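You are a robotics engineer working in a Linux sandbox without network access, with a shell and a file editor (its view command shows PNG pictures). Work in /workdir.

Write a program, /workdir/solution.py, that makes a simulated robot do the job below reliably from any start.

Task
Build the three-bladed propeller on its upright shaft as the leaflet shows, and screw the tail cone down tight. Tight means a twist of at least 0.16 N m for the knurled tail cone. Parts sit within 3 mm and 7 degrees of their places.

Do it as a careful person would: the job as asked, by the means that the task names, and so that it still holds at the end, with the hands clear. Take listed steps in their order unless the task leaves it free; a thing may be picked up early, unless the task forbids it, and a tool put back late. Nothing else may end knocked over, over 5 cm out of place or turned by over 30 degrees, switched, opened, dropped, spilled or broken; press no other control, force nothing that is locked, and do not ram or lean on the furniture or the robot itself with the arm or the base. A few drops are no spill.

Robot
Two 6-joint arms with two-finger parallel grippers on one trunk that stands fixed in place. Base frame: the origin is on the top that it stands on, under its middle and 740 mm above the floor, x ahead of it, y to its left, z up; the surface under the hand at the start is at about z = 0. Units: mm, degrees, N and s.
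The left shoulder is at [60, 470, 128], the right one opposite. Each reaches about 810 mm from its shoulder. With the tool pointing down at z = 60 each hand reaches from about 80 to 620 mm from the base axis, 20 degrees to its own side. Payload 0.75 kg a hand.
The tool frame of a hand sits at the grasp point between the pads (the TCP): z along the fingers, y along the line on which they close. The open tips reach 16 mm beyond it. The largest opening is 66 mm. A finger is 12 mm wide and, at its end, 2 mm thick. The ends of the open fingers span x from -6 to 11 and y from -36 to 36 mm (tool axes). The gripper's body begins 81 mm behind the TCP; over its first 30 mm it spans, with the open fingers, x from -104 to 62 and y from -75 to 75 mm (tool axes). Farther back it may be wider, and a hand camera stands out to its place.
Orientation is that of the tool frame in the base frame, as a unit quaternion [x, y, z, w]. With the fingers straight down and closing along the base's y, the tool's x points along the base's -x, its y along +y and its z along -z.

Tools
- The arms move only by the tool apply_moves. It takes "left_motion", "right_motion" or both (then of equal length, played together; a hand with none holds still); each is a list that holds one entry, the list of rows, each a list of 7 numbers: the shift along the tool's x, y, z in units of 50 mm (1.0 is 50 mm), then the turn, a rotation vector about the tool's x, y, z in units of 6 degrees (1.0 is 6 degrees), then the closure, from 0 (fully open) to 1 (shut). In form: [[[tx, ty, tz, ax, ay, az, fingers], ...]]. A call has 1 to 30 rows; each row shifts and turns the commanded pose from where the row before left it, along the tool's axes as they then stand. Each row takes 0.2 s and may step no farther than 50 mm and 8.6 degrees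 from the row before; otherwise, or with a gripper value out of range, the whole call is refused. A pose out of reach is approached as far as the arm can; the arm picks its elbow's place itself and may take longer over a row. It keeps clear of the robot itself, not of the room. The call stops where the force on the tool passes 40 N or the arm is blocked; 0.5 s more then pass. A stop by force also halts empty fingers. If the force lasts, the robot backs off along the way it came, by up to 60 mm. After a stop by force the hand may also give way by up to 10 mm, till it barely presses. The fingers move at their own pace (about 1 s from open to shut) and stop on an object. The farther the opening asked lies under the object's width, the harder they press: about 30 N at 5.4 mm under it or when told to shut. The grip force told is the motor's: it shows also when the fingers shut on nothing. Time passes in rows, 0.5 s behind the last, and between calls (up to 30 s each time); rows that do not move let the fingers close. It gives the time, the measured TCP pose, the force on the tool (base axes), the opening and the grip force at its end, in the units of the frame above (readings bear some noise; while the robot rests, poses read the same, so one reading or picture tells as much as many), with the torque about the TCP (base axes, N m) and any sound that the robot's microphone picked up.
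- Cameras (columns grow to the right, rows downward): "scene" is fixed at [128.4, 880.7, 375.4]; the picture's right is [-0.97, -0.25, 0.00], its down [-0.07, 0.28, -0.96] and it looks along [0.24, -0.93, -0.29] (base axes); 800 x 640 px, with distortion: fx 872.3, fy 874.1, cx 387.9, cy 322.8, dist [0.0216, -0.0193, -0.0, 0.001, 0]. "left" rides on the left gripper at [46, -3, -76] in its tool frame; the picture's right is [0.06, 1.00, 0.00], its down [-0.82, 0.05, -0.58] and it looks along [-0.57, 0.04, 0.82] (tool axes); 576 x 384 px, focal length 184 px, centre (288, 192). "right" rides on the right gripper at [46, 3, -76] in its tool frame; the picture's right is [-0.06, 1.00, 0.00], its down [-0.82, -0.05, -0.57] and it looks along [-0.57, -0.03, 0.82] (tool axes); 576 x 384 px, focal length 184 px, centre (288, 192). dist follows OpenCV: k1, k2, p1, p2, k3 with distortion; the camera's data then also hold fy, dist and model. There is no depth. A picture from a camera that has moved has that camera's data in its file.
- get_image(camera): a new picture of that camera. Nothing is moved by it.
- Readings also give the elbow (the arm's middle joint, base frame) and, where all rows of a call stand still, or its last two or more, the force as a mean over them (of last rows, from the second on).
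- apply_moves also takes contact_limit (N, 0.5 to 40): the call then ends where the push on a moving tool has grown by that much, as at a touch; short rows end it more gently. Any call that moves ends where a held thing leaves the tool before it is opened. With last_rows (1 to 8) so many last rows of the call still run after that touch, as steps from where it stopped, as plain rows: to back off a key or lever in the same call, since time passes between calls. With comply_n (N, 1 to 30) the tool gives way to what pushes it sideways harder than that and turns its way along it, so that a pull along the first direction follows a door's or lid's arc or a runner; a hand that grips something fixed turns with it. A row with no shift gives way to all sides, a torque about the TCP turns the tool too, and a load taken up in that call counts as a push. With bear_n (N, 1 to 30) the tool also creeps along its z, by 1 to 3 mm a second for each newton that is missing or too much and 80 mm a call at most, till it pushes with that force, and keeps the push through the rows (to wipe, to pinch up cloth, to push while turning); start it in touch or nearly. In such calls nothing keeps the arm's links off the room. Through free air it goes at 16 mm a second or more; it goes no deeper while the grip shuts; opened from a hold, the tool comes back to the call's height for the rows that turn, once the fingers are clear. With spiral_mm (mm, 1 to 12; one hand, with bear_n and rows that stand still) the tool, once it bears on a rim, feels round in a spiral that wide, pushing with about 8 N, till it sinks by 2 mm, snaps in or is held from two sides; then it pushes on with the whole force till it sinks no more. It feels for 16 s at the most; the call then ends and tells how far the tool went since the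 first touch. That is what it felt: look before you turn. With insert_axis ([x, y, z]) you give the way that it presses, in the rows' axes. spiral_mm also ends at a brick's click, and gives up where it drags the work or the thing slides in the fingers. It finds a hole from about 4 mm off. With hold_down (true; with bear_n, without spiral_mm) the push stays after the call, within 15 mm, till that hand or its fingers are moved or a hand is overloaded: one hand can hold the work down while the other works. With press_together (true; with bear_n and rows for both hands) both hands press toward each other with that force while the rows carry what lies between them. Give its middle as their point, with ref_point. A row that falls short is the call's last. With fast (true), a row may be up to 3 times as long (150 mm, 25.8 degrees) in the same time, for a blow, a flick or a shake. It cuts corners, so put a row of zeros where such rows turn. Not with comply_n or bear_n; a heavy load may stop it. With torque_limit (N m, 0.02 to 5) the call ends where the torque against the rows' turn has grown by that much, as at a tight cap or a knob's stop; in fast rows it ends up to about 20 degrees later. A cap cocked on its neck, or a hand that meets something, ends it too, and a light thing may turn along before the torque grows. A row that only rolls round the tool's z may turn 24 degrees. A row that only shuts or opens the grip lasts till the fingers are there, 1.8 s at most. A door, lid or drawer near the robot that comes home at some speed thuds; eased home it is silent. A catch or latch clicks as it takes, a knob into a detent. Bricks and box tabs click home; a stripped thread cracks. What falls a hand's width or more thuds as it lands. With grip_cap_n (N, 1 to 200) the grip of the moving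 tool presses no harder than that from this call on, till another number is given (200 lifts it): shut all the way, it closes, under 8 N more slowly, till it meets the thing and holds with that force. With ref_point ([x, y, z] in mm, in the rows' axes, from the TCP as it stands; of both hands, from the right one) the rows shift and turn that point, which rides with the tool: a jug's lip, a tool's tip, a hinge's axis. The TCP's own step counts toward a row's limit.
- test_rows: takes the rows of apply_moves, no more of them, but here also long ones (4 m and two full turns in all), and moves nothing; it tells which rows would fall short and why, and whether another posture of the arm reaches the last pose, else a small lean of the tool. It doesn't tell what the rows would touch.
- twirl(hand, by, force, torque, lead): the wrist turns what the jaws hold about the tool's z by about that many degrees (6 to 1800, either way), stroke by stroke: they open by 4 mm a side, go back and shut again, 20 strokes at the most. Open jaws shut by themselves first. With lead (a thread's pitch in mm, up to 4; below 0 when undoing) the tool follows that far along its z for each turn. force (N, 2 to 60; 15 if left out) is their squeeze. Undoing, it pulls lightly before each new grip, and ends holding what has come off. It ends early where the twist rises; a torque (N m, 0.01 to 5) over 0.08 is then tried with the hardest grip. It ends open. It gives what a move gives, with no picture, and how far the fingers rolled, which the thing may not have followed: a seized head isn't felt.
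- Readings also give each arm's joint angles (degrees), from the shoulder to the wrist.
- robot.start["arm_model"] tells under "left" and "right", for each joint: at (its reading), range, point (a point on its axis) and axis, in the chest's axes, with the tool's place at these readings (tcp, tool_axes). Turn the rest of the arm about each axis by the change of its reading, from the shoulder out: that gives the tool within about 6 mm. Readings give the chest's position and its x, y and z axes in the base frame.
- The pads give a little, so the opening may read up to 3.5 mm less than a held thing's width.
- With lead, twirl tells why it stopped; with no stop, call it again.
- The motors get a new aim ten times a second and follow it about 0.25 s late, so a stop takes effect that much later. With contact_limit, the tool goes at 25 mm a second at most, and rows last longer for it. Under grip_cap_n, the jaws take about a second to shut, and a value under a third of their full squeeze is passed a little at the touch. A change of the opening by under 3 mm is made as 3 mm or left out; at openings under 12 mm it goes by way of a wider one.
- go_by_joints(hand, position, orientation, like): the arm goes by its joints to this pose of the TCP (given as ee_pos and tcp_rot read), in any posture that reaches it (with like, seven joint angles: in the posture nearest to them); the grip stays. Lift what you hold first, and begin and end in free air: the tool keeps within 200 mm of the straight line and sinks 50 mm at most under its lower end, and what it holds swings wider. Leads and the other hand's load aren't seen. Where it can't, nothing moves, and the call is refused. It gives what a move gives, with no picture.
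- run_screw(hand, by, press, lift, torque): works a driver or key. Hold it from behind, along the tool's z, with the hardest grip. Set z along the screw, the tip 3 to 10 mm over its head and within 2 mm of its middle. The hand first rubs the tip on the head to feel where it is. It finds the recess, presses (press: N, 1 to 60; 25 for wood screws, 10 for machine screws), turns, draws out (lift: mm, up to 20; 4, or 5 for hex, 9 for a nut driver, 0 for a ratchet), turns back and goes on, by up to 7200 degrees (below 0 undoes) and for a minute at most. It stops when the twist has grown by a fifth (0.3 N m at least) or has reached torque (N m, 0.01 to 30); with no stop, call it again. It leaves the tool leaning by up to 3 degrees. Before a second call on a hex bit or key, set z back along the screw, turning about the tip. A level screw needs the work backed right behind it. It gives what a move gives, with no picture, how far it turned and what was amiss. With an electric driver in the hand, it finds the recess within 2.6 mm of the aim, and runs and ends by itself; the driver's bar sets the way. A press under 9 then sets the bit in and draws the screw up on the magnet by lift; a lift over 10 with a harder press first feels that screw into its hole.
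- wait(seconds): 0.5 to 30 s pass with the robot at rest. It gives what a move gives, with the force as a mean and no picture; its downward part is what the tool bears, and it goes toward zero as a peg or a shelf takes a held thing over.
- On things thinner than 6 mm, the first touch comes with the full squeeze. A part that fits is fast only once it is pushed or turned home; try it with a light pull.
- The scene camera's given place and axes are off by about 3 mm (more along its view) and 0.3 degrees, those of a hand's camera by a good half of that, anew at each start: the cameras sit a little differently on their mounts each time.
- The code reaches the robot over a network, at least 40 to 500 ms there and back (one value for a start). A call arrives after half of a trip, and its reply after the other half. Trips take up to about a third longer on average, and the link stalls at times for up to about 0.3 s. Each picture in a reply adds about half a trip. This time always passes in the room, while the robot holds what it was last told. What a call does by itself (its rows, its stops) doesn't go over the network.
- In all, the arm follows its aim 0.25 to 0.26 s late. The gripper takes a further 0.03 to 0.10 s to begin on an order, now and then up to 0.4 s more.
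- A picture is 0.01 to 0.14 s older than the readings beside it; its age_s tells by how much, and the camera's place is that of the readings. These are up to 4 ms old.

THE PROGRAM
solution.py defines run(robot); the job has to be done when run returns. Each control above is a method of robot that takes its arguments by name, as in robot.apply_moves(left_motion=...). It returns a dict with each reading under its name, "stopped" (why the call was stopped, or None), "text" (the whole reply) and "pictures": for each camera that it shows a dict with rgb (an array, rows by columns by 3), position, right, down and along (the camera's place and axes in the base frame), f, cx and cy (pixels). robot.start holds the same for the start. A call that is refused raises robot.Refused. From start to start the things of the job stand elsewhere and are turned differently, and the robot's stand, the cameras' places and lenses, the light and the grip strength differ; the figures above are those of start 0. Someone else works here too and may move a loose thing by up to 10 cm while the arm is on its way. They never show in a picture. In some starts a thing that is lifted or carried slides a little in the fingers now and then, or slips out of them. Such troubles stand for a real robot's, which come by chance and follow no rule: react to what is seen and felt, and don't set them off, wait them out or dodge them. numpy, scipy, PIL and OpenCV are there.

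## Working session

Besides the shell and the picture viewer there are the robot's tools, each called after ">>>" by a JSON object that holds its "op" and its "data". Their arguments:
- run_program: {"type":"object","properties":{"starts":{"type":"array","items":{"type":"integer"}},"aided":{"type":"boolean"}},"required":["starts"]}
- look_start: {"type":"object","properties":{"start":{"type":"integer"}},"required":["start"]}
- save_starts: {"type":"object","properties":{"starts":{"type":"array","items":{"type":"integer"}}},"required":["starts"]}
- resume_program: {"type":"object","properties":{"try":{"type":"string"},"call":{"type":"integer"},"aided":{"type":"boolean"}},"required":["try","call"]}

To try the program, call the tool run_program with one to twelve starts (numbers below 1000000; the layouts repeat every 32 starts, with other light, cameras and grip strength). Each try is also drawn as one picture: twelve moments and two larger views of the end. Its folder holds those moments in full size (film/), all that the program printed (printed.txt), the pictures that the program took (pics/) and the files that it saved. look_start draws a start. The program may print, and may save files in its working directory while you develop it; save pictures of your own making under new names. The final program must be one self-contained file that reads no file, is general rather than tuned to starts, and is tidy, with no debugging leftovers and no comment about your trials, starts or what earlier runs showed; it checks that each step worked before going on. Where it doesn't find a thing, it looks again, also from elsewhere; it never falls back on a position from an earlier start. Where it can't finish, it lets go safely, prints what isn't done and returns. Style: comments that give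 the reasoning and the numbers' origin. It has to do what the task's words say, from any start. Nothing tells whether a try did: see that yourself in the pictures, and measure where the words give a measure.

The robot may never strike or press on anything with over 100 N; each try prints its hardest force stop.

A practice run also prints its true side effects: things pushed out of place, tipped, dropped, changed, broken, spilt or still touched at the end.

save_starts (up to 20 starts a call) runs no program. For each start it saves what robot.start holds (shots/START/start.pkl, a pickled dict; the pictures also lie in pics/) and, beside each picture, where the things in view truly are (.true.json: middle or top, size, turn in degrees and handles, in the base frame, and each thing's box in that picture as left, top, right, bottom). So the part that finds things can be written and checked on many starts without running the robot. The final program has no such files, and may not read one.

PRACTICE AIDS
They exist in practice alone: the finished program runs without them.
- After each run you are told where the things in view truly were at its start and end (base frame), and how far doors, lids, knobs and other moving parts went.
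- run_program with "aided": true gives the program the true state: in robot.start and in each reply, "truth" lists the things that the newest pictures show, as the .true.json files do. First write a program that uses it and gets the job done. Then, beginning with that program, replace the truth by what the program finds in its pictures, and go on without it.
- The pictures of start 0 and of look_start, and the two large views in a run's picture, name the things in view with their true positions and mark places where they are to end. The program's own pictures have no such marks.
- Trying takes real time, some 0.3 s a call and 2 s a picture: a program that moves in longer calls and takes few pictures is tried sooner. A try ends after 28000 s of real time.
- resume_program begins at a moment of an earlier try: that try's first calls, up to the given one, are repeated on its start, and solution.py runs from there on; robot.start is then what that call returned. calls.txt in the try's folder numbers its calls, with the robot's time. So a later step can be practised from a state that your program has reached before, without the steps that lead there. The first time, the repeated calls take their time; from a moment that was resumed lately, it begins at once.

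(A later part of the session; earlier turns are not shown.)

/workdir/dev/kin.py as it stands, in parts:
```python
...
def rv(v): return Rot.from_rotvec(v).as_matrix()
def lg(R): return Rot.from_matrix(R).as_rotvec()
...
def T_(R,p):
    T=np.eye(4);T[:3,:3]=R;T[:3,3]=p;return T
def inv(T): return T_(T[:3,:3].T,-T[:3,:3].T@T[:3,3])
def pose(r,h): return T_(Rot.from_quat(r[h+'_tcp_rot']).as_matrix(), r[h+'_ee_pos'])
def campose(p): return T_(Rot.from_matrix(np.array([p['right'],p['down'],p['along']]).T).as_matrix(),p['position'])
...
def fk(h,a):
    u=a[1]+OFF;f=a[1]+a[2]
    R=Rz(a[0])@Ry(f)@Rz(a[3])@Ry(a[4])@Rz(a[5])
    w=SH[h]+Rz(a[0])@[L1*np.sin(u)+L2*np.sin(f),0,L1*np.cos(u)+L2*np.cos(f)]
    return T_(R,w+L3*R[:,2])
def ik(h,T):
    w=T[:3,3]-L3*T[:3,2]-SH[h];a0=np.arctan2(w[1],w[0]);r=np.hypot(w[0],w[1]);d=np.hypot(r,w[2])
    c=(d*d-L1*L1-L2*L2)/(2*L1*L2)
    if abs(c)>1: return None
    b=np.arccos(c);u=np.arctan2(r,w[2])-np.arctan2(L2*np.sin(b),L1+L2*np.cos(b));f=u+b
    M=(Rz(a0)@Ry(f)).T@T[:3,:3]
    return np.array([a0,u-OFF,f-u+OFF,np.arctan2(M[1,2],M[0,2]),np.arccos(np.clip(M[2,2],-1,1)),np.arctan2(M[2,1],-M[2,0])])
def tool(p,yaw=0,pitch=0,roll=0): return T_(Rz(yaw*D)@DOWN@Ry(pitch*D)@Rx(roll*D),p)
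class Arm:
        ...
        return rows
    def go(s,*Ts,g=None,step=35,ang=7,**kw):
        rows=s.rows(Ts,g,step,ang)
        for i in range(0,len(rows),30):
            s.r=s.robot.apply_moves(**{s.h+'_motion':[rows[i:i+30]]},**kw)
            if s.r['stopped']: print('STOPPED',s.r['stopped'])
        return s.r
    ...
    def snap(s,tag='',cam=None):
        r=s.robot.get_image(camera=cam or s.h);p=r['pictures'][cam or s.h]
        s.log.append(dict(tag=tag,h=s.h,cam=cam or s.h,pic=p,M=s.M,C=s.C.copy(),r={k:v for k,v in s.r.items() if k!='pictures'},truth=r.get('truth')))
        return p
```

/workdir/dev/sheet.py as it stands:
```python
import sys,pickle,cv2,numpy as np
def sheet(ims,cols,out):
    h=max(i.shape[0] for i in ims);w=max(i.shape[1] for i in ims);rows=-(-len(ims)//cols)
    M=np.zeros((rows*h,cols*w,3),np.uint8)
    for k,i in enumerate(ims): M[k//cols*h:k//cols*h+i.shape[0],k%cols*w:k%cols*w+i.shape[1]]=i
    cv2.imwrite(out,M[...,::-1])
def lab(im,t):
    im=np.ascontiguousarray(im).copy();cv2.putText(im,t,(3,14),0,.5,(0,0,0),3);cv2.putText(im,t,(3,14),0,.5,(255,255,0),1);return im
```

View /tmp/a.png

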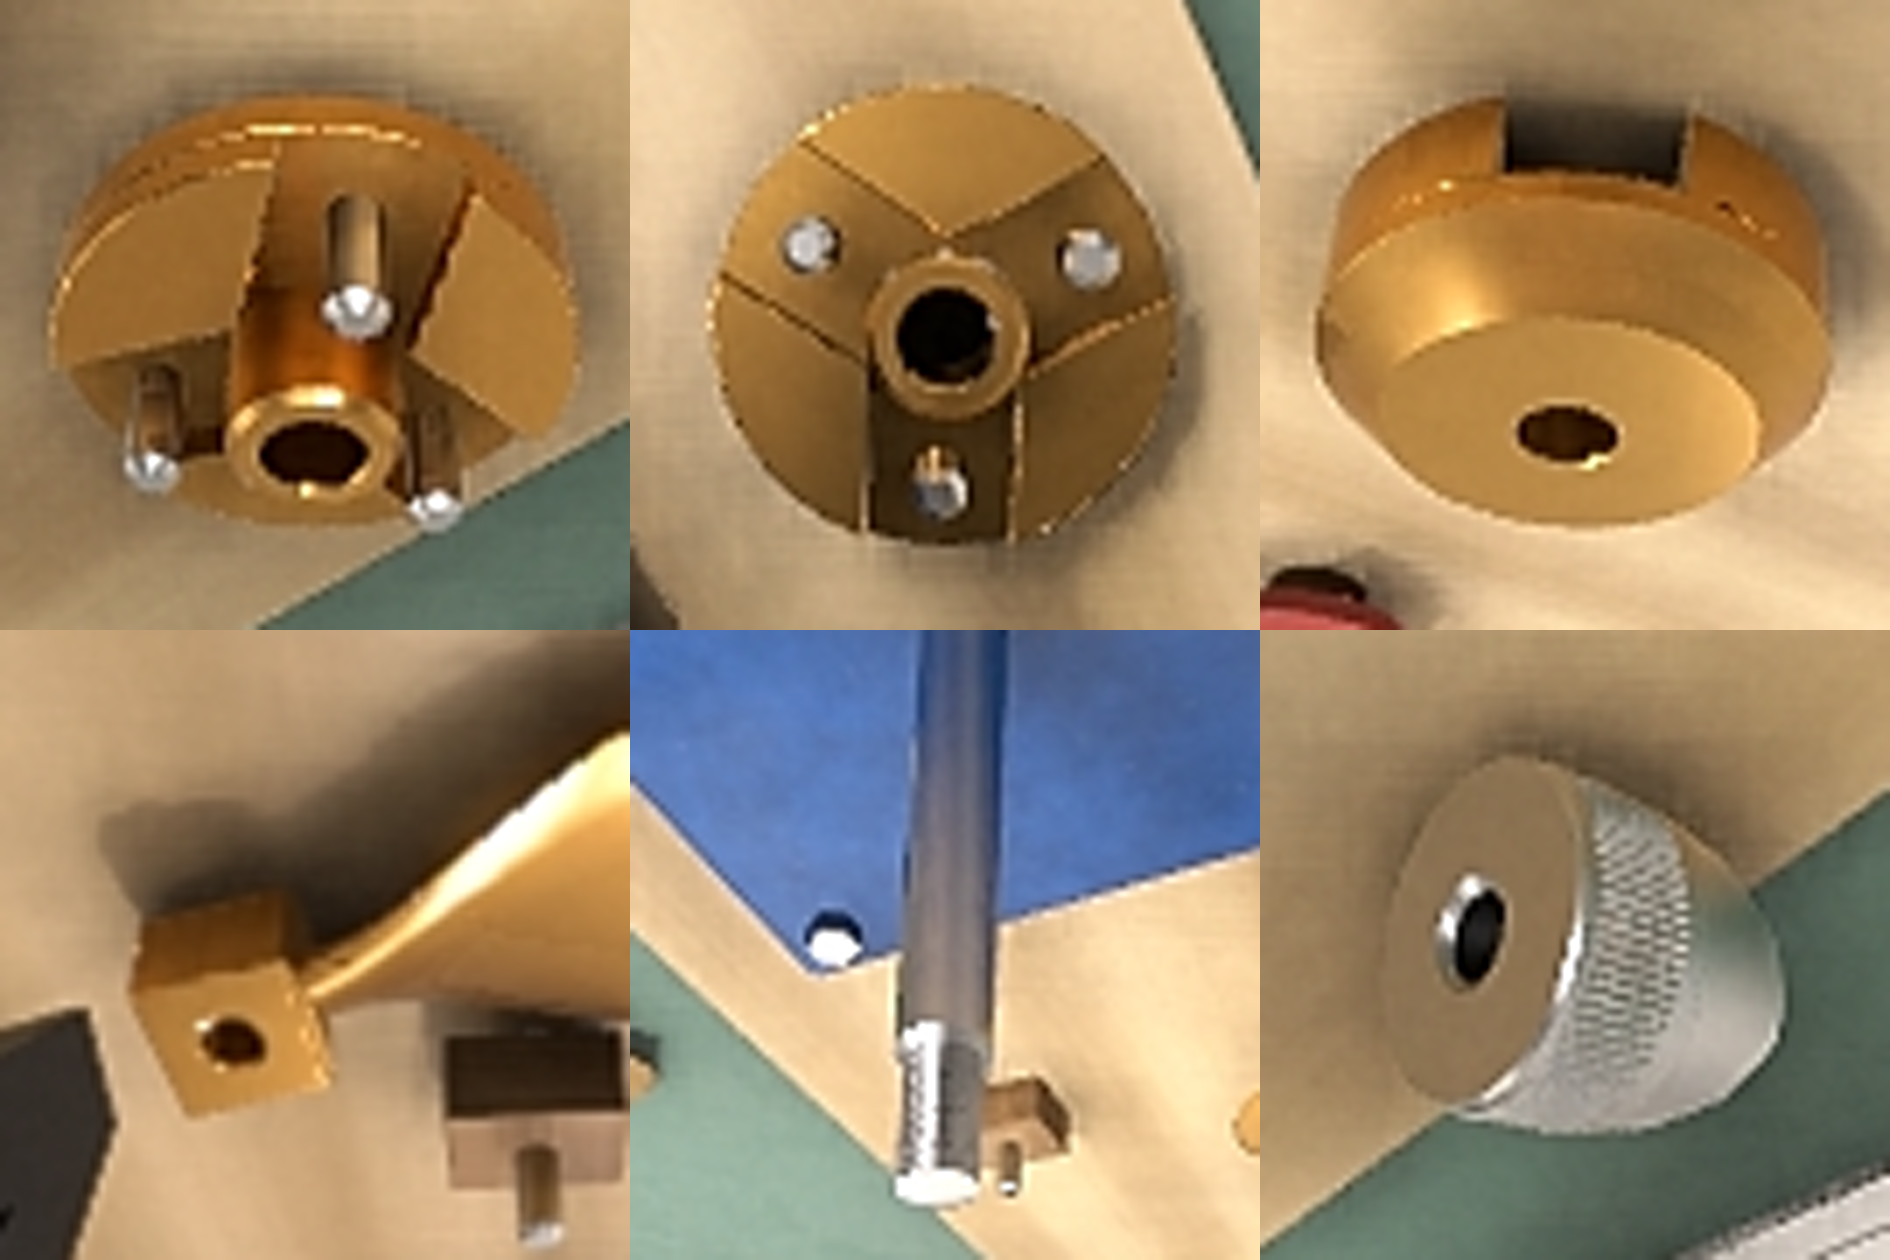

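```bash
cd /workdir; cat > dev/vis.py <<'E'
import numpy as np, cv2
from scipy.spatial import ConvexHull
from kin import *
def ring(r,z,n=48,c=(0,0)):
    a=np.arange(n)*2*np.pi/n
    return np.c_[c[0]+r*np.cos(a),c[1]+r*np.sin(a),np.full(n,float(z))]
def lathe(prof,n=48,c=(0,0)): return np.vstack([ring(r,z,n,c) for r,z in prof])
def box(x,y,z): return np.array([[a,b,c] for a in x for b in y for c in z],float)
class Model:
    def __init__(s,solids,holes=(),curves=(),step=1.5,crease=25):
        s.solids=[];s.planes=[];S=[]
        for pts in solids:
            H=ConvexHull(pts);E=H.equations
            s.solids.append(pts[H.vertices]);s.planes.append(np.unique(E.round(5),axis=0))
            for i,(tri,nb) in enumerate(zip(H.simplices,H.neighbors)):
                for k,j in enumerate(nb):
                    c=E[i,:3]@E[j,:3]
                    if j<i or c>.99999: continue
                    a,b=pts[np.delete(tri,k)];l=np.linalg.norm(b-a);n=max(1,round(l/step))
                    for t in (np.arange(n)+.5)/n: S.append([*(a+t*(b-a)),*((b-a)/l),*E[i,:3],*E[j,:3],c<np.cos(crease*D),l/n/step,0])
        for c,r,nz in holes:
            n=max(12,round(2*np.pi*r/step*1.5))
            for a in np.arange(n)*2*np.pi/n: S.append([c[0]+r*np.cos(a),c[1]+r*np.sin(a),c[2],-np.sin(a),np.cos(a),0,0,0,nz,0,0,nz,1,1,1])
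        for P in curves:
            t=np.gradient(P,axis=0);l=np.linalg.norm(t,axis=1)
            for p,d,w in zip(P,t/l[:,None],l/step): S.append([*p,*d,0,0,1,0,0,-1,1,w,2])
        S=np.array(S,float);s.P,s.t,s.n1,s.n2=S[:,0:3],S[:,3:6],S[:,6:9],S[:,9:12];s.crease=S[:,12]>0;s.w=S[:,13];s.kind=S[:,14];s.curves=curves
    def hides(s,P,c):
        v=c-P;L=np.linalg.norm(v,axis=1);v=v/L[:,None];hid=np.zeros(len(P),bool)
        for E in s.planes:
            a=v@E[:,:3].T;b=P@E[:,:3].T+E[:,3]+.15
            t=-b/np.where(abs(a)<1e-9,1e-9,a)
            t0=np.where(a<0,t,-1e9).max(1);t1=np.where(a>=0,t,1e9).min(1)
            hid|=(t0<t1)&(t1>0)&(t0<L)
        return hid
    def edges(s,c,outline=False):
        v=c-s.P;f1=(s.n1*v).sum(1)>0;f2=(s.n2*v).sum(1)>0
        i=np.flatnonzero((f1!=f2)|(s.crease&f1&f2&(not outline)))
        return i[~s.hides(s.P[i],c)]
class View:
    def __init__(s,pic,T=None):
        s.rgb=pic['rgb'];s.f=pic['f'];s.c=np.array([pic['cx'],pic['cy']])-.5
        s.T=campose(pic) if T is None else T
        I=cv2.GaussianBlur(s.rgb.astype(np.float32),(0,0),.7)
        l=np.log(I+25)
        F=np.dstack([.6*l.mean(2)*1,(l[...,0]-l[...,2]),1.5*(l[...,0]-l[...,1])])
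        s.F=F
        s.gx=cv2.Sobel(F,-1,1,0,ksize=3)/8;s.gy=cv2.Sobel(F,-1,0,1,ksize=3)/8
        s.free=np.ones(I.shape[:2],np.uint8);s.free[:3]=s.free[-3:]=0;s.free[:,:3]=s.free[:,-3:]=0
    def proj(s,X):
        Y=(X-s.T[:3,3])@s.T[:3,:3]
        return s.c+s.f*Y[...,:2]/np.maximum(Y[...,2:],1e-3)
    def ray(s,uv):
        d=np.concatenate([(np.asarray(uv,float)-s.c)/s.f,np.ones(np.shape(uv)[:-1]+(1,))],-1)@s.T[:3,:3].T
        return d/np.linalg.norm(d,axis=-1,keepdims=True)
    def onz(s,uv,z):
        d=s.ray(uv);return s.T[:3,3]+d*((z-s.T[2,3])/d[...,2:])
def at(img,uv):
    uv=np.asarray(uv,np.float32);sh=uv.shape[:-1];uv=uv.reshape(len(uv),-1,2)
    o=cv2.remap(img,uv,None,cv2.INTER_LINEAR,borderMode=cv2.BORDER_CONSTANT)
    return o.reshape(sh+img.shape[2:])
def xf(T,P): return P@T[:3,:3].T+T[:3,3]
def measure(v,m,T,R,outline=False,occ=()):
    c=xf(inv(T),v.T[:3,3]);i=m.edges(c,outline)
    X=xf(T,m.P[i]);Y=xf(inv(v.T),X);uv=v.proj(X)
    ok=(Y[:,2]>15)&(uv[:,0]>2)&(uv[:,1]>2)&(uv[:,0]<v.free.shape[1]-3)&(uv[:,1]<v.free.shape[0]-3)
    ok[ok]=v.free[uv[ok,1].round().astype(int),uv[ok,0].round().astype(int)]>0
    for mo,To in occ:
        Ti=inv(To);ok[ok]=~mo.hides(xf(Ti,X[ok]),xf(Ti,v.T[:3,3]))
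    i,X,Y,uv=i[ok],X[ok],Y[ok],uv[ok]
    if len(i)==0: return None
    t=v.proj(X+.1*m.t[i]@T[:3,:3].T)-uv;l=np.linalg.norm(t,axis=1)+1e-9;t/=l[:,None];n=np.c_[-t[:,1],t[:,0]]
    w=m.w[i]*np.minimum(1,l*10*Y[:,2]/v.f)
    o=np.arange(-R-.5,R+.51,.5)
    q=uv[:,None]+o[None,:,None]*n[:,None];gx=at(v.gx,q);gy=at(v.gy,q)
    gn=np.linalg.norm(gx*n[:,None,:1]+gy*n[:,None,1:],axis=2);gt=np.linalg.norm(gx*t[:,None,:1]+gy*t[:,None,1:],axis=2)
    a,b,c=gn[:,:-2],gn[:,1:-1],gn[:,2:]
    pk=(b>=a)&(b>c);d=o[1:-1]+.25*np.where(pk,(a-c)/np.minimum(a-2*b+c,-1e-9),0)
    st=np.maximum(b-1.5*gt[:,1:-1],0);st=pk*st**2/(st**2+.03**2)*(1+np.minimum(st,.3)/.15)/2
    # d(offset along n)/d(world point)
    g=np.c_[n*v.f/Y[:,2:],-(n*Y[:,:2]).sum(1)*v.f/Y[:,2]**2]@v.T[:3,:3].T
    return dict(i=i,X=X,uv=uv,n=n,w=w,d=d,st=st,g=g)
def assign(M,pred,sig):
    e=M['d']-pred[:,None];k=M['st']*np.exp(-e*e/(2*sig*sig));tot=k.sum(1)
    return (k*e).sum(1)/(tot+1e-9),M['w']*tot/(tot+.15)
def fit(items,c,prior,sigs=(4,2.5,1.5,1,.7)):
    """items: (view,model,T,outline,occ); finds a world motion G about point c applied to all T."""
    G=np.eye(4);x=np.zeros(6);Pi=np.diag(1/np.array(prior,float)**2)
    for sig in sigs:
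        Ms=[measure(v,m,G@T,np.ceil(2.2*sig),ol,occ) for v,m,T,ol,occ in items];Ms=[M for M in Ms if M]
        if not Ms: return G,0,None
        M={k:np.concatenate([m[k] for m in Ms]) for k in Ms[0]}
        J=np.c_[M['g'],np.cross(M['X']-c-x[:3],M['g'])];dx=np.zeros(6)
        for it in range(4):
            e,w=assign(M,J@dx,sig);w=w/(2*sig)**2
            H=(J*w[:,None]).T@J+Pi
            dx+=np.linalg.solve(H,J.T@(w*e)-Pi@(x+dx))
        x=np.r_[x[:3]+dx[:3],lg(rv(dx[3:])@rv(x[3:]))];R=rv(x[3:]);G=T_(R,c+x[:3]-R@c)
    e,w=assign(M,J@dx,.7)
    return G,w.sum()/M['w'].sum(),H
def draw(v,items,z=3,crop=None):
    im=cv2.resize(v.rgb,None,fx=z,fy=z,interpolation=cv2.INTER_CUBIC)
    for m,T,*r in items:
        M=measure(v,m,T,2,*r)
        if M is None: continue
        e,w=assign(M,np.zeros(len(M['w'])),.7)
        for p,k in zip(M['uv'],w/M['w']): cv2.circle(im,tuple(((p+.5)*z*8-4).round().astype(int)),8,(0,255,0) if k>.5 else (255,0,255),-1,cv2.LINE_AA,3)
    if crop is not None:
        x,y,r=[int(round(a)) for a in crop];im=np.pad(im,((r*z*2,)*2,(r*z*2,)*2,(0,0)));im=im[(y+r)*z:(y+3*r)*z,(x+r)*z:(x+3*r)*z]
    return im
E
cat > dev/t1.py <<'E'
from vis import *
from sheet import *
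L=pickle.load(open('../runs/005_start0/log.pkl','rb'))
board=Model([box((-125,125),(-270,270),(0,12))],step=5)
def rbox(a,z0,z1,r):
    return np.vstack([ring(r*np.cos(e),z1-r+r*np.sin(e),16,(sx*(a-r),sy*(a-r))) for sx in(-1,1) for sy in (-1,1) for e in (0,.4,.8,1.2,1.56)]+[ring(r,z0,16,(sx*(a-r),sy*(a-r))) for sx in(-1,1) for sy in (-1,1)])
block=Model([rbox(56,12,36,2)],step=3)
TB=T_(np.eye(3),[345,75,0]);TK=T_(np.eye(3),[320,75,0]);ims=[]
for k,l in enumerate(L[:25]):
    v=View(l['pic']);dark=cv2.morphologyEx((cv2.GaussianBlur(v.rgb,(0,0),1).max(2)<85).astype(np.uint8),cv2.MORPH_OPEN,np.ones((7,7)));v.free&=1-cv2.dilate(dark,np.ones((9,9)))
    T0=v.T.copy();c=l['M'][:3,3]
    G,sc,H=fit([(v,board,TB,True,[(block,TK)]),(v,block,TK,True,[])],c,[8,8,8,.08,.08,.08],(14,14,10,7,4,2.5,1.5,1,.7))
    v.T=inv(G)@v.T;Gi=inv(G);sd=np.sqrt(np.diag(np.linalg.inv(H)))
    print(k,l['tag'].ljust(16),'%.2f'%sc,xf(Gi,c)-c,lg(Gi[:3,:3])/D,'tool',l['M'][:3,:3].T@lg(Gi[:3,:3])/D,'sd %.1f'%sd[:3].max(),ik(l['h'],l['M'])/D)
    l['T']=v.T
    ims.append(lab(cv2.resize(draw(v,[(board,TB,True),(block,TK,True)],2),(576,384),interpolation=cv2.INTER_AREA),str(k)))
sheet([ims[i] for i in (0,3,8,10,14,16,18,19,20,21,23,24)],3,'/tmp/a.png')
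pickle.dump(L[:25],open('L0.pkl','wb'))
E
cd dev; python3 t1.py
```

```text
0 bearing 0 0      0.69 [ 5.28  7.38  6.51] [-2.09  4.01  0.31] tool [ 2.08  4.01 -0.33] sd 0.7 [-61.89   2.12 117.02   0.40  60.54 -62.09]
1 bearing 0 25     0.73 [-1.10  3.28 -3.38] [ 2.04 -1.30  0.92] tool [-1.49 -1.28 -1.67] sd 0.4 [-48.59  12.74 104.60 -18.17  79.67 -42.15]
2 bearing -90 -20  0.66 [  0.14 -16.68 -12.07] [ 0.08  0.61  1.05] tool [ 0.21  0.10 -1.19] sd 1.4 [-49.54  -8.91 133.17 -19.12  41.20  53.47]
3 washer 0 0       0.77 [-0.86  3.18 -5.07] [ 0.82 -1.83  0.76] tool [-0.83 -1.83 -0.74] sd 0.5 [-43.47  -6.80 130.57   0.17  55.42 -43.57]
4 washer 0 25      0.71 [-3.70  3.32 -4.51] [ 2.39 -1.79  0.75] tool [-1.88 -1.79 -1.66] sd 0.5 [-32.48   8.37 114.35 -13.03  78.23 -27.32]
5 washer -90 -25   0.64 [-4.93  0.07 -6.72] [ 1.25 -0.52  0.99] tool [-0.88  1.26 -0.65] sd 0.7 [-21.17 -11.36 143.16 -35.05  43.24  93.97]
6 toothed 0 0      0.67 [-5.49  0.37 -4.41] [ 2.81  8.02  5.00] tool [-2.83  8.01 -5.01] sd 0.8 [-31.97   4.43 115.68   0.06  59.38 -31.88]
7 toothed 0 25     0.82 [-1.10  2.64 -3.92] [ 2.61 -1.04  0.85] tool [-2.03 -1.05 -1.85] sd 0.8 [-24.71  20.24  94.86 -10.18  87.22 -22.33]
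8 toothed -90 -30  0.64 [-2.76  0.58 -3.48] [ 1.69  0.98  0.55] tool [ 0.58  1.69 -0.96] sd 0.9 [ -9.87   2.46 127.29 -39.40  51.45 106.03]
9 toothed -150 -30 0.65 [-1.20  0.61 -2.86] [ 2.66 -0.05  0.84] tool [ 1.57  1.39 -1.84] sd 2.1 [-15.55  22.13  97.76 -21.17  81.96 141.44]
10 cone -90 0       0.78 [ 0.18  1.09 -2.30] [ 1.49 -0.47  1.20] tool [-0.48  1.50 -1.19] sd 1.1 [-21.19  18.64  93.57  -0.20  67.37  68.72]
11 cone -140 -25    0.61 [-2.80 -0.26 -9.95] [ 2.16  1.21  1.42] tool [ 1.61  0.47 -2.31] sd 1.5 [-11.17  32.16  75.53 -19.28  88.34 132.15]
12 cone -50 -25     0.80 [ 0.99 -1.49 -6.99] [ 0.41  0.05  0.50] tool [-0.42  0.34 -0.35] sd 3.7 [-14.16   6.33 117.48 -24.73  37.44  53.16]
13 cone -180 10     0.76 [ 1.67  0.28 -6.30] [ 0.81  0.45  1.19] tool [ 1.01 -0.44 -1.02] sd 1.5 [-24.31  14.46  99.99   4.75  55.82 153.13]
14 dowel -90 0      0.67 [ 0.93  8.07 -2.53] [ 0.57 -1.20  1.26] tool [-1.20  0.59 -1.26] sd 0.6 [-43.13  33.84  69.50   0.46  76.19  46.92]
15 dowel -120 20    0.88 [ 2.58 -0.23 -1.10] [ 0.25 -1.65  1.24] tool [-0.80  1.06 -1.61] sd 0.6 [-51.45  40.17  59.56  19.03  87.36  66.52]
16 dowel -50 -25    0.83 [-1.15  1.62 -1.90] [ 0.58 -0.18  0.85] tool [-0.82  0.34 -0.54] sd 0.6 [-42.58  17.32 102.87  -4.85  34.64  11.04]
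17 dowel -180 15    0.75 [ 2.49 -1.78 -2.71] [ 0.36 -0.49  1.14] tool [ 0.66  0.49 -0.99] sd 0.9 [-48.26  27.96  80.49  13.24  61.50 126.31]
18 shaft 0 0        0.86 [-0.91  0.09 -1.34] [ 0.90 -1.50  1.46] tool [-0.90 -1.44 -1.51] sd 0.4 [-57.92  23.33  75.04   0.85  83.40 -57.80]
19 shaft -60 -35    0.81 [-2.64 -0.52 -2.06] [ 0.37 -0.24  1.01] tool [-0.91  0.22 -0.59] sd 0.4 [-55.53  -0.29 115.41  -4.14  29.40   7.99]
20 shaft -120 -35   0.66 [-0.94  7.52 -5.19] [ 1.68  0.29  1.16] tool [ 0.26  1.31 -1.56] sd 0.4 [-39.62  16.79  91.73 -36.56  69.09  93.74]
21 vane 0 0         0.64 [-8.16 -1.95  3.70] [-1.32  0.18  0.99] tool [ 1.31  0.19 -1.00] sd 2.6 [ 53.77  23.63  86.38   0.11  69.07  53.73]
22 vane 0 25        0.72 [ 1.28 -6.28 -3.27] [-1.03  0.25  1.18] tool [ 1.42  0.26 -0.64] sd 1.1 [ 44.85  37.97  64.24  17.57  94.81  43.69]
23 vane 90 -30      0.62 [ 1.90 -3.25 -3.06] [-1.12  0.32  1.04] tool [-0.81  1.11 -0.75] sd 3.4 [ 40.62  13.06 111.50  36.45  39.83 -74.71]
24 vane -60 -20     0.77 [ 0.86 -5.39 -1.72] [-1.55  0.33  0.23] tool [ 0.92 -1.17 -0.59] sd 1.4 [ 62.21  34.59  71.87 -17.19  83.75 125.42]
```

View /tmp/a.png

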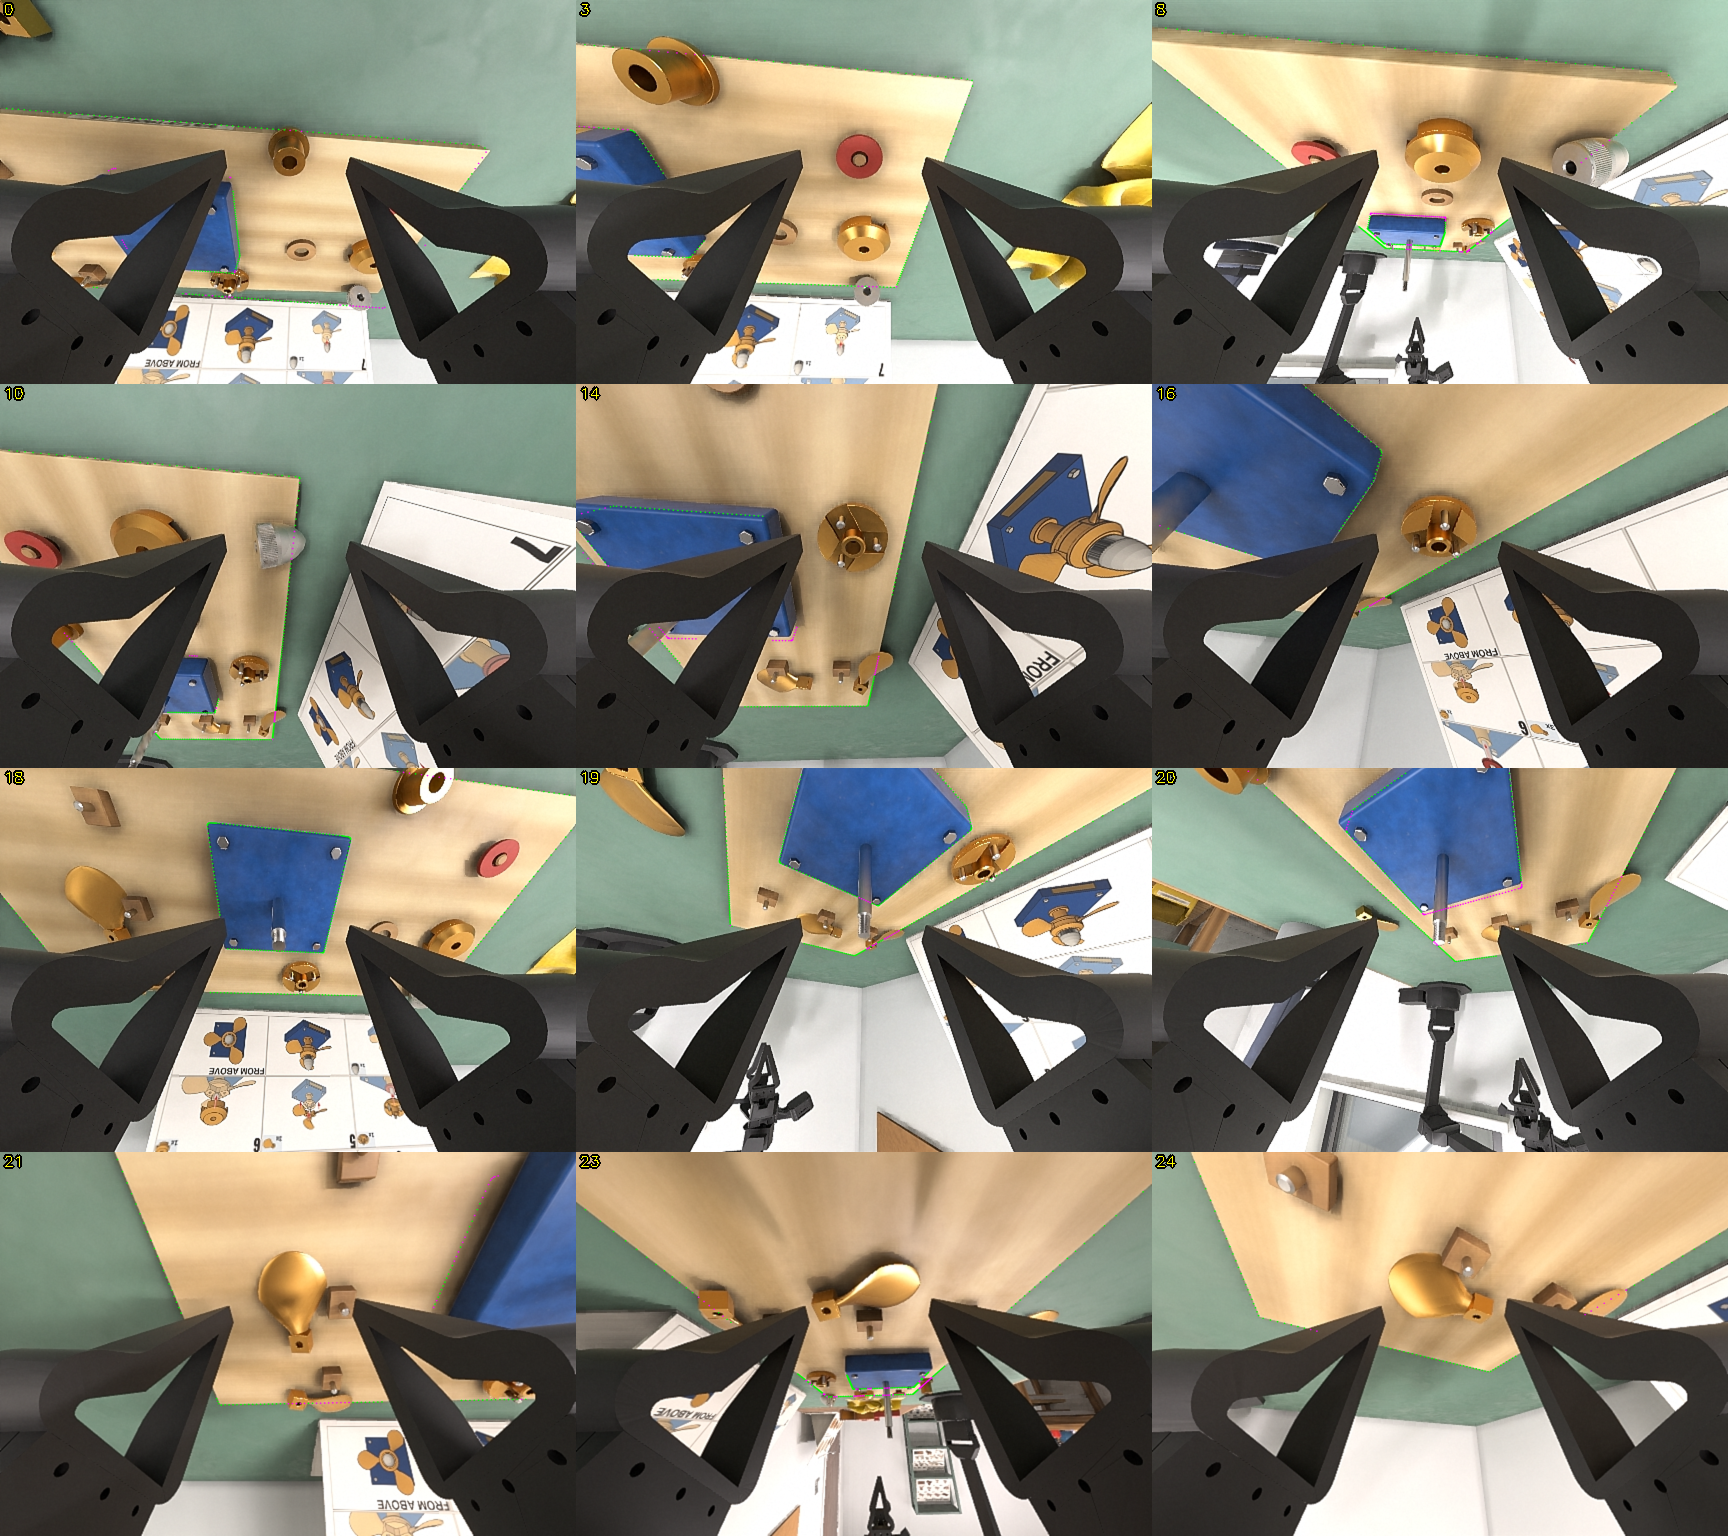

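```bash
cd /workdir; python3 - <<'E'
s=open('dev/kin.py').read()
s=s.replace('''    def go(s,*Ts,g=None,step=35,ang=7,**kw):
        rows=s.rows(Ts,g,step,ang)
''','''    def go(s,*Ts,g=None,step=35,ang=7,**kw):
        P=[];C=s.C
        for T in Ts: P+=path(s.h,C,T,step,ang);C=T
        rows=s.rows(P,g,49,8.5)
''')
s+='''
def path(h,A,B,step=35,ang=7):
    a,b=ik(h,A),ik(h,B)
    def mid(t):
        z=A[:3,2]*(1-t)+B[:3,2]*t;z/=np.linalg.norm(z);x=np.cross([0,1,0],z);x/=np.linalg.norm(x)
        q=ik(h,T_(np.c_[x,np.cross(z,x),z],A[:3,3]*(1-t)+B[:3,3]*t));q[5]=a[5]*(1-t)+b[5]*t
        return fk(h,q)
    S=[mid(t) for t in np.linspace(0,1,9)]
    n=int(np.ceil(8*max(max(np.linalg.norm(p[:3,3]-q[:3,3])/step,np.linalg.norm(lg(p[:3,:3].T@q[:3,:3]))/D/ang) for p,q in zip(S,S[1:]))+1e-9))
    return [mid(i/n) for i in range(1,n)]+[B]
'''
open('dev/kin.py','w').write(s)
E
cat > solution.py <<'E'
import sys
sys.path.insert(0,'/workdir/dev')
from kin import *
def run(robot):
    log=[];L=Arm(robot,'left',log);R=Arm(robot,'right',log)
    R.go(tool([330,-330,230]))
    L.go(tool([330,130,200],0,-25))
    for g in (0,.25,.5,.75,1,0):
        L.go(L.C,g=g);L.go(L.C);L.snap(f'g{g}');print(L.r['left_grip_width'],L.r['left_grasp_force'])
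    L.go(tool([300,70,250],-90,-45))
    R.go(tool([300,-110,200],0,0))
    for yaw in (0,90,180,135):
        R.go(tool([300,-110,200],yaw,0));R.snap(f'yaw{yaw}','left');log[-1]['ML']=L.M
    L.go(tool([330,330,230]))
    R.go(tool([330,-60,200],0,-25))
    for g in (0,.25,.5,.75,1,0):
        R.go(R.C,g=g);R.go(R.C);R.snap(f'g{g}');print(R.r['right_grip_width'],R.r['right_grasp_force'])
    pickle.dump(log,open('log.pkl','wb'))
E
```

```text
(no output)
```

>>> {"op": "run_program", "data": {"starts": [0]}}

```text
start 0: the program ran to its end; ended at 54 s after 50 calls; force stops 0; side effects: none; picture: runs/006_start0/film.png
truly, at the start (base frame, mm): flanged stern bearing middle [229.0, 179.0, 26.0], turned 163.0 degrees; red thrust washer middle [270.0, 280.0, 22.0], turned -90.0 degrees; dowelled hub half middle [429.0, 113.0, 23.0], turned 1.0 degrees; propeller vane middle [163.0, -8.0, 6.0], turned -92.0 degrees; propeller vane middle [345.0, -100.0, 18.0], turned -172.0 degrees; propeller vane middle [463.0, -75.0, 17.0], turned 67.0 degrees; toothed hub half middle [360.0, 290.0, 22.0], turned -90.0 degrees; knurled tail cone middle [460.0, 302.0, 26.0], turned 39.0 degrees; blue shaft block middle [320.0, 75.0, 64.0], turned -90.0 degrees; propeller board middle [345.0, 75.0, 18.0], turned -90.0 degrees; propeller leaflet middle [620.0, 134.0, 133.0], turned -92.0 degrees; yellow duster middle [329.0, 556.0, 13.0], its own corners [[216.0, 480.0, 1.0], [433.0, 486.0, 1.0], [429.0, 641.0, 1.0], [228.0, 640.0, 1.0]], 40% lying open
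truly, at the end (base frame, mm): flanged stern bearing middle [229.0, 179.0, 26.0], turned 163.0 degrees; red thrust washer middle [270.0, 280.0, 22.0], turned -90.0 degrees; dowelled hub half middle [429.0, 113.0, 23.0], turned 1.0 degrees; propeller vane middle [163.0, -8.0, 6.0], turned -92.0 degrees; propeller vane middle [345.0, -100.0, 18.0], turned -172.0 degrees; propeller vane middle [463.0, -75.0, 17.0], turned 67.0 degrees; toothed hub half middle [360.0, 290.0, 22.0], turned -90.0 degrees; knurled tail cone middle [460.0, 302.0, 26.0], turned 39.0 degrees; blue shaft block middle [320.0, 75.0, 64.0], turned -90.0 degrees; propeller board middle [345.0, 75.0, 18.0], turned -90.0 degrees; propeller leaflet middle [620.0, 134.0, 133.0], turned -92.0 degrees
66.1 0.0
50.0 0.1
32.9 0.0
16.1 0.0
0.0 23.6
66.1 0.1
66.1 0.1
50.0 0.1
32.9 0.1
17.1 0.0
0.0 23.8
66.1 0.0
```

```bash
cd /workdir; python3 - <<'E'
import sys;sys.path.insert(0,'dev')
from sheet import *
L=pickle.load(open('runs/006_start0/log.pkl','rb'))
sheet([lab(L[i]['pic']['rgb'],L[i]['tag']) for i in (0,2,4,6,7,8)],3,'/tmp/a.png')
E
```

```text
(no output)
```

View /tmp/a.png

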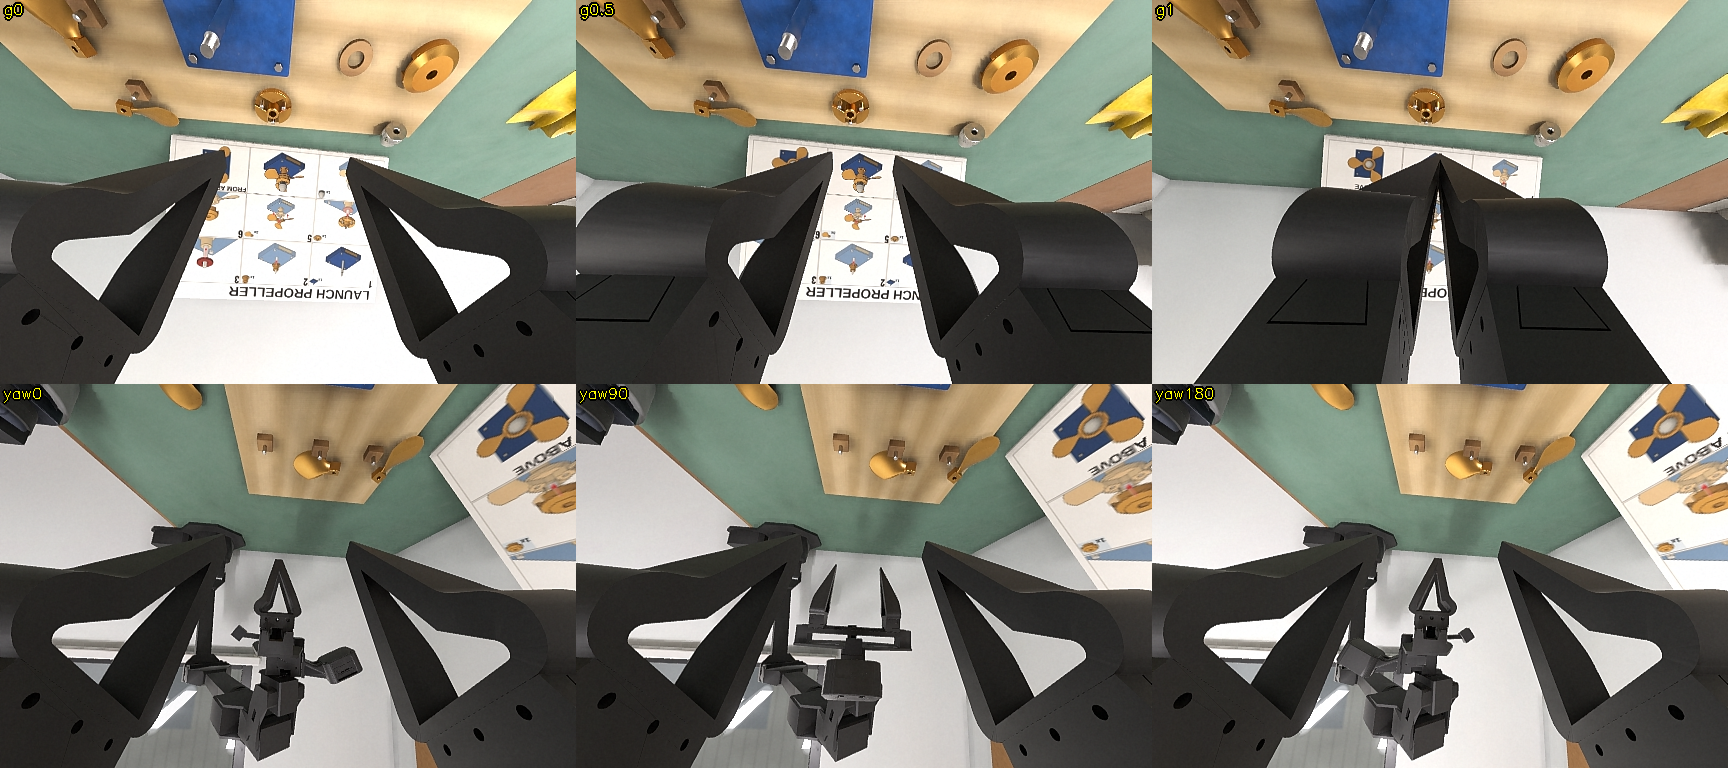

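```bash
cd /workdir/dev; cat > t2.py <<'E'
from vis import *
from sheet import *
L=pickle.load(open('../runs/006_start0/log.pkl','rb'))
ims=[]
# rectified side views: plane through the observed TCP
for i,ax in ((6,0),(7,1)):
    l=L[i];v=View(l['pic']);g=np.mgrid[-190:30:.33,-120:120:.33];P=np.zeros(g[0].shape+(3,));P[...,2]=g[0];P[...,ax]=g[1]
    im=at(v.rgb,v.proj(xf(l['M'],P)));im=(255*(im/255.)**.55).astype(np.uint8)
    for k in range(-180,30,20): y=int((k+190)/.33);cv2.line(im,(0,y),(800,y),(255,0,0),1);cv2.putText(im,str(k),(0,y),0,.4,(255,0,0))
    for k in range(-100,120,20): y=int((k+120)/.33);cv2.line(im,(y,0),(y,800),(255,0,0),1);cv2.putText(im,str(k),(y,10),0,.4,(255,0,0))
    ims.append(im)
for i in (0,2):
    im=L[i]['pic']['rgb'][130:290,120:300];im=(255*(im/255.)**.55).astype(np.uint8);im=cv2.resize(im,None,fx=4,fy=4,interpolation=cv2.INTER_CUBIC)
    for k in range(120,300,20): cv2.line(im,((k-120)*4+2,0),((k-120)*4+2,10),(255,0,0));cv2.putText(im,str(k),((k-120)*4,20),0,.4,(255,0,0))
    ims.append(im)
sheet(ims,2,'/tmp/a.png');print(ims[0].shape)
E
python3 t2.py
```

```text
(667, 728, 3)
```

View /tmp/a.png

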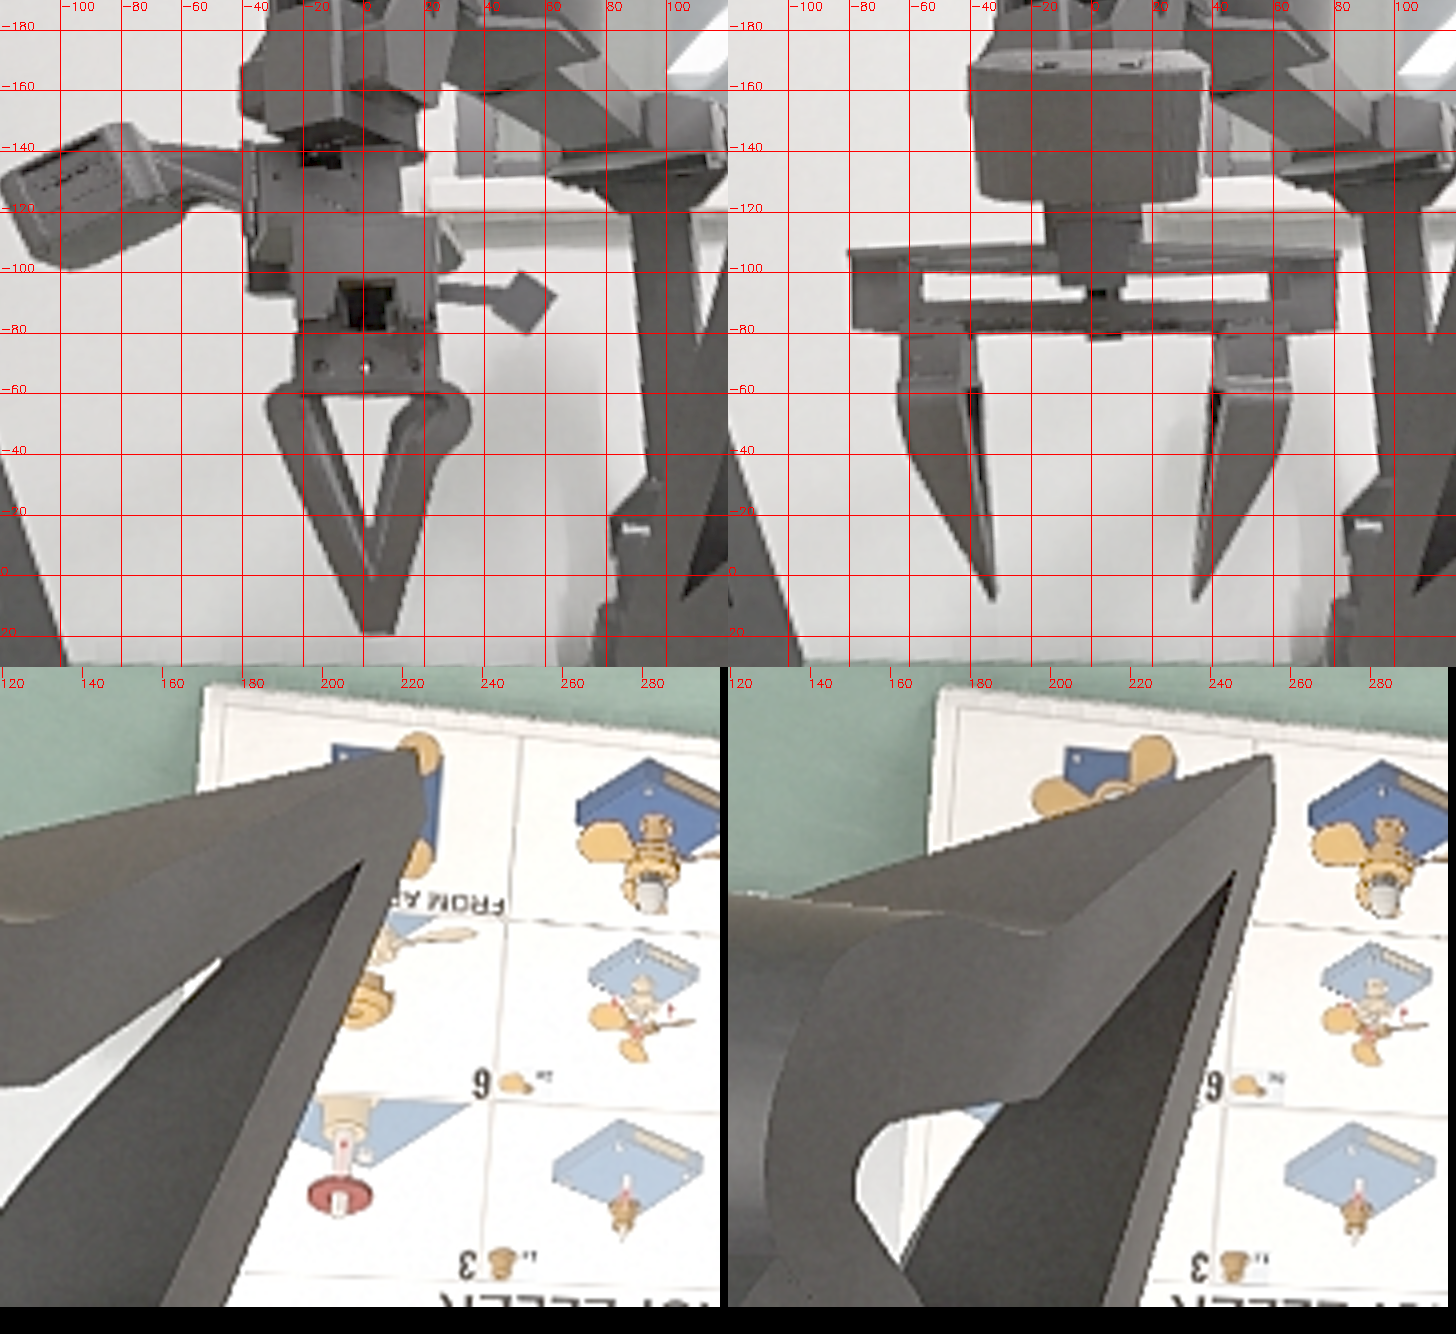

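```bash
cd /workdir/dev; cat > t3.py <<'E'
from vis import *
from sheet import *
ims=[]
for h in ('left','right'):
  for s in range(12):
    d=pickle.load(open(f'../shots/{s}/start.pkl','rb'));p=d['pictures'][h];v=View(p,inv(pose(d,h))@campose(p))
    im=cv2.resize(p['rgb'][138:190,205:375],None,fx=3.5,fy=3.5,interpolation=cv2.INTER_CUBIC)
    for q in v.proj(np.array([[8,33,16],[-2,33,16],[8,-33,16],[-2,-33,16.]])): cv2.circle(im,tuple(((q+.5-[205,138])*3.5).astype(int)),2,(255,0,0),-1)
    ims.append(lab(im,f'{h}{s} {v.T[:3,3]}'))
sheet(ims,3,'/tmp/a.png')
E
python3 t3.py
```

```text
(no output)
```

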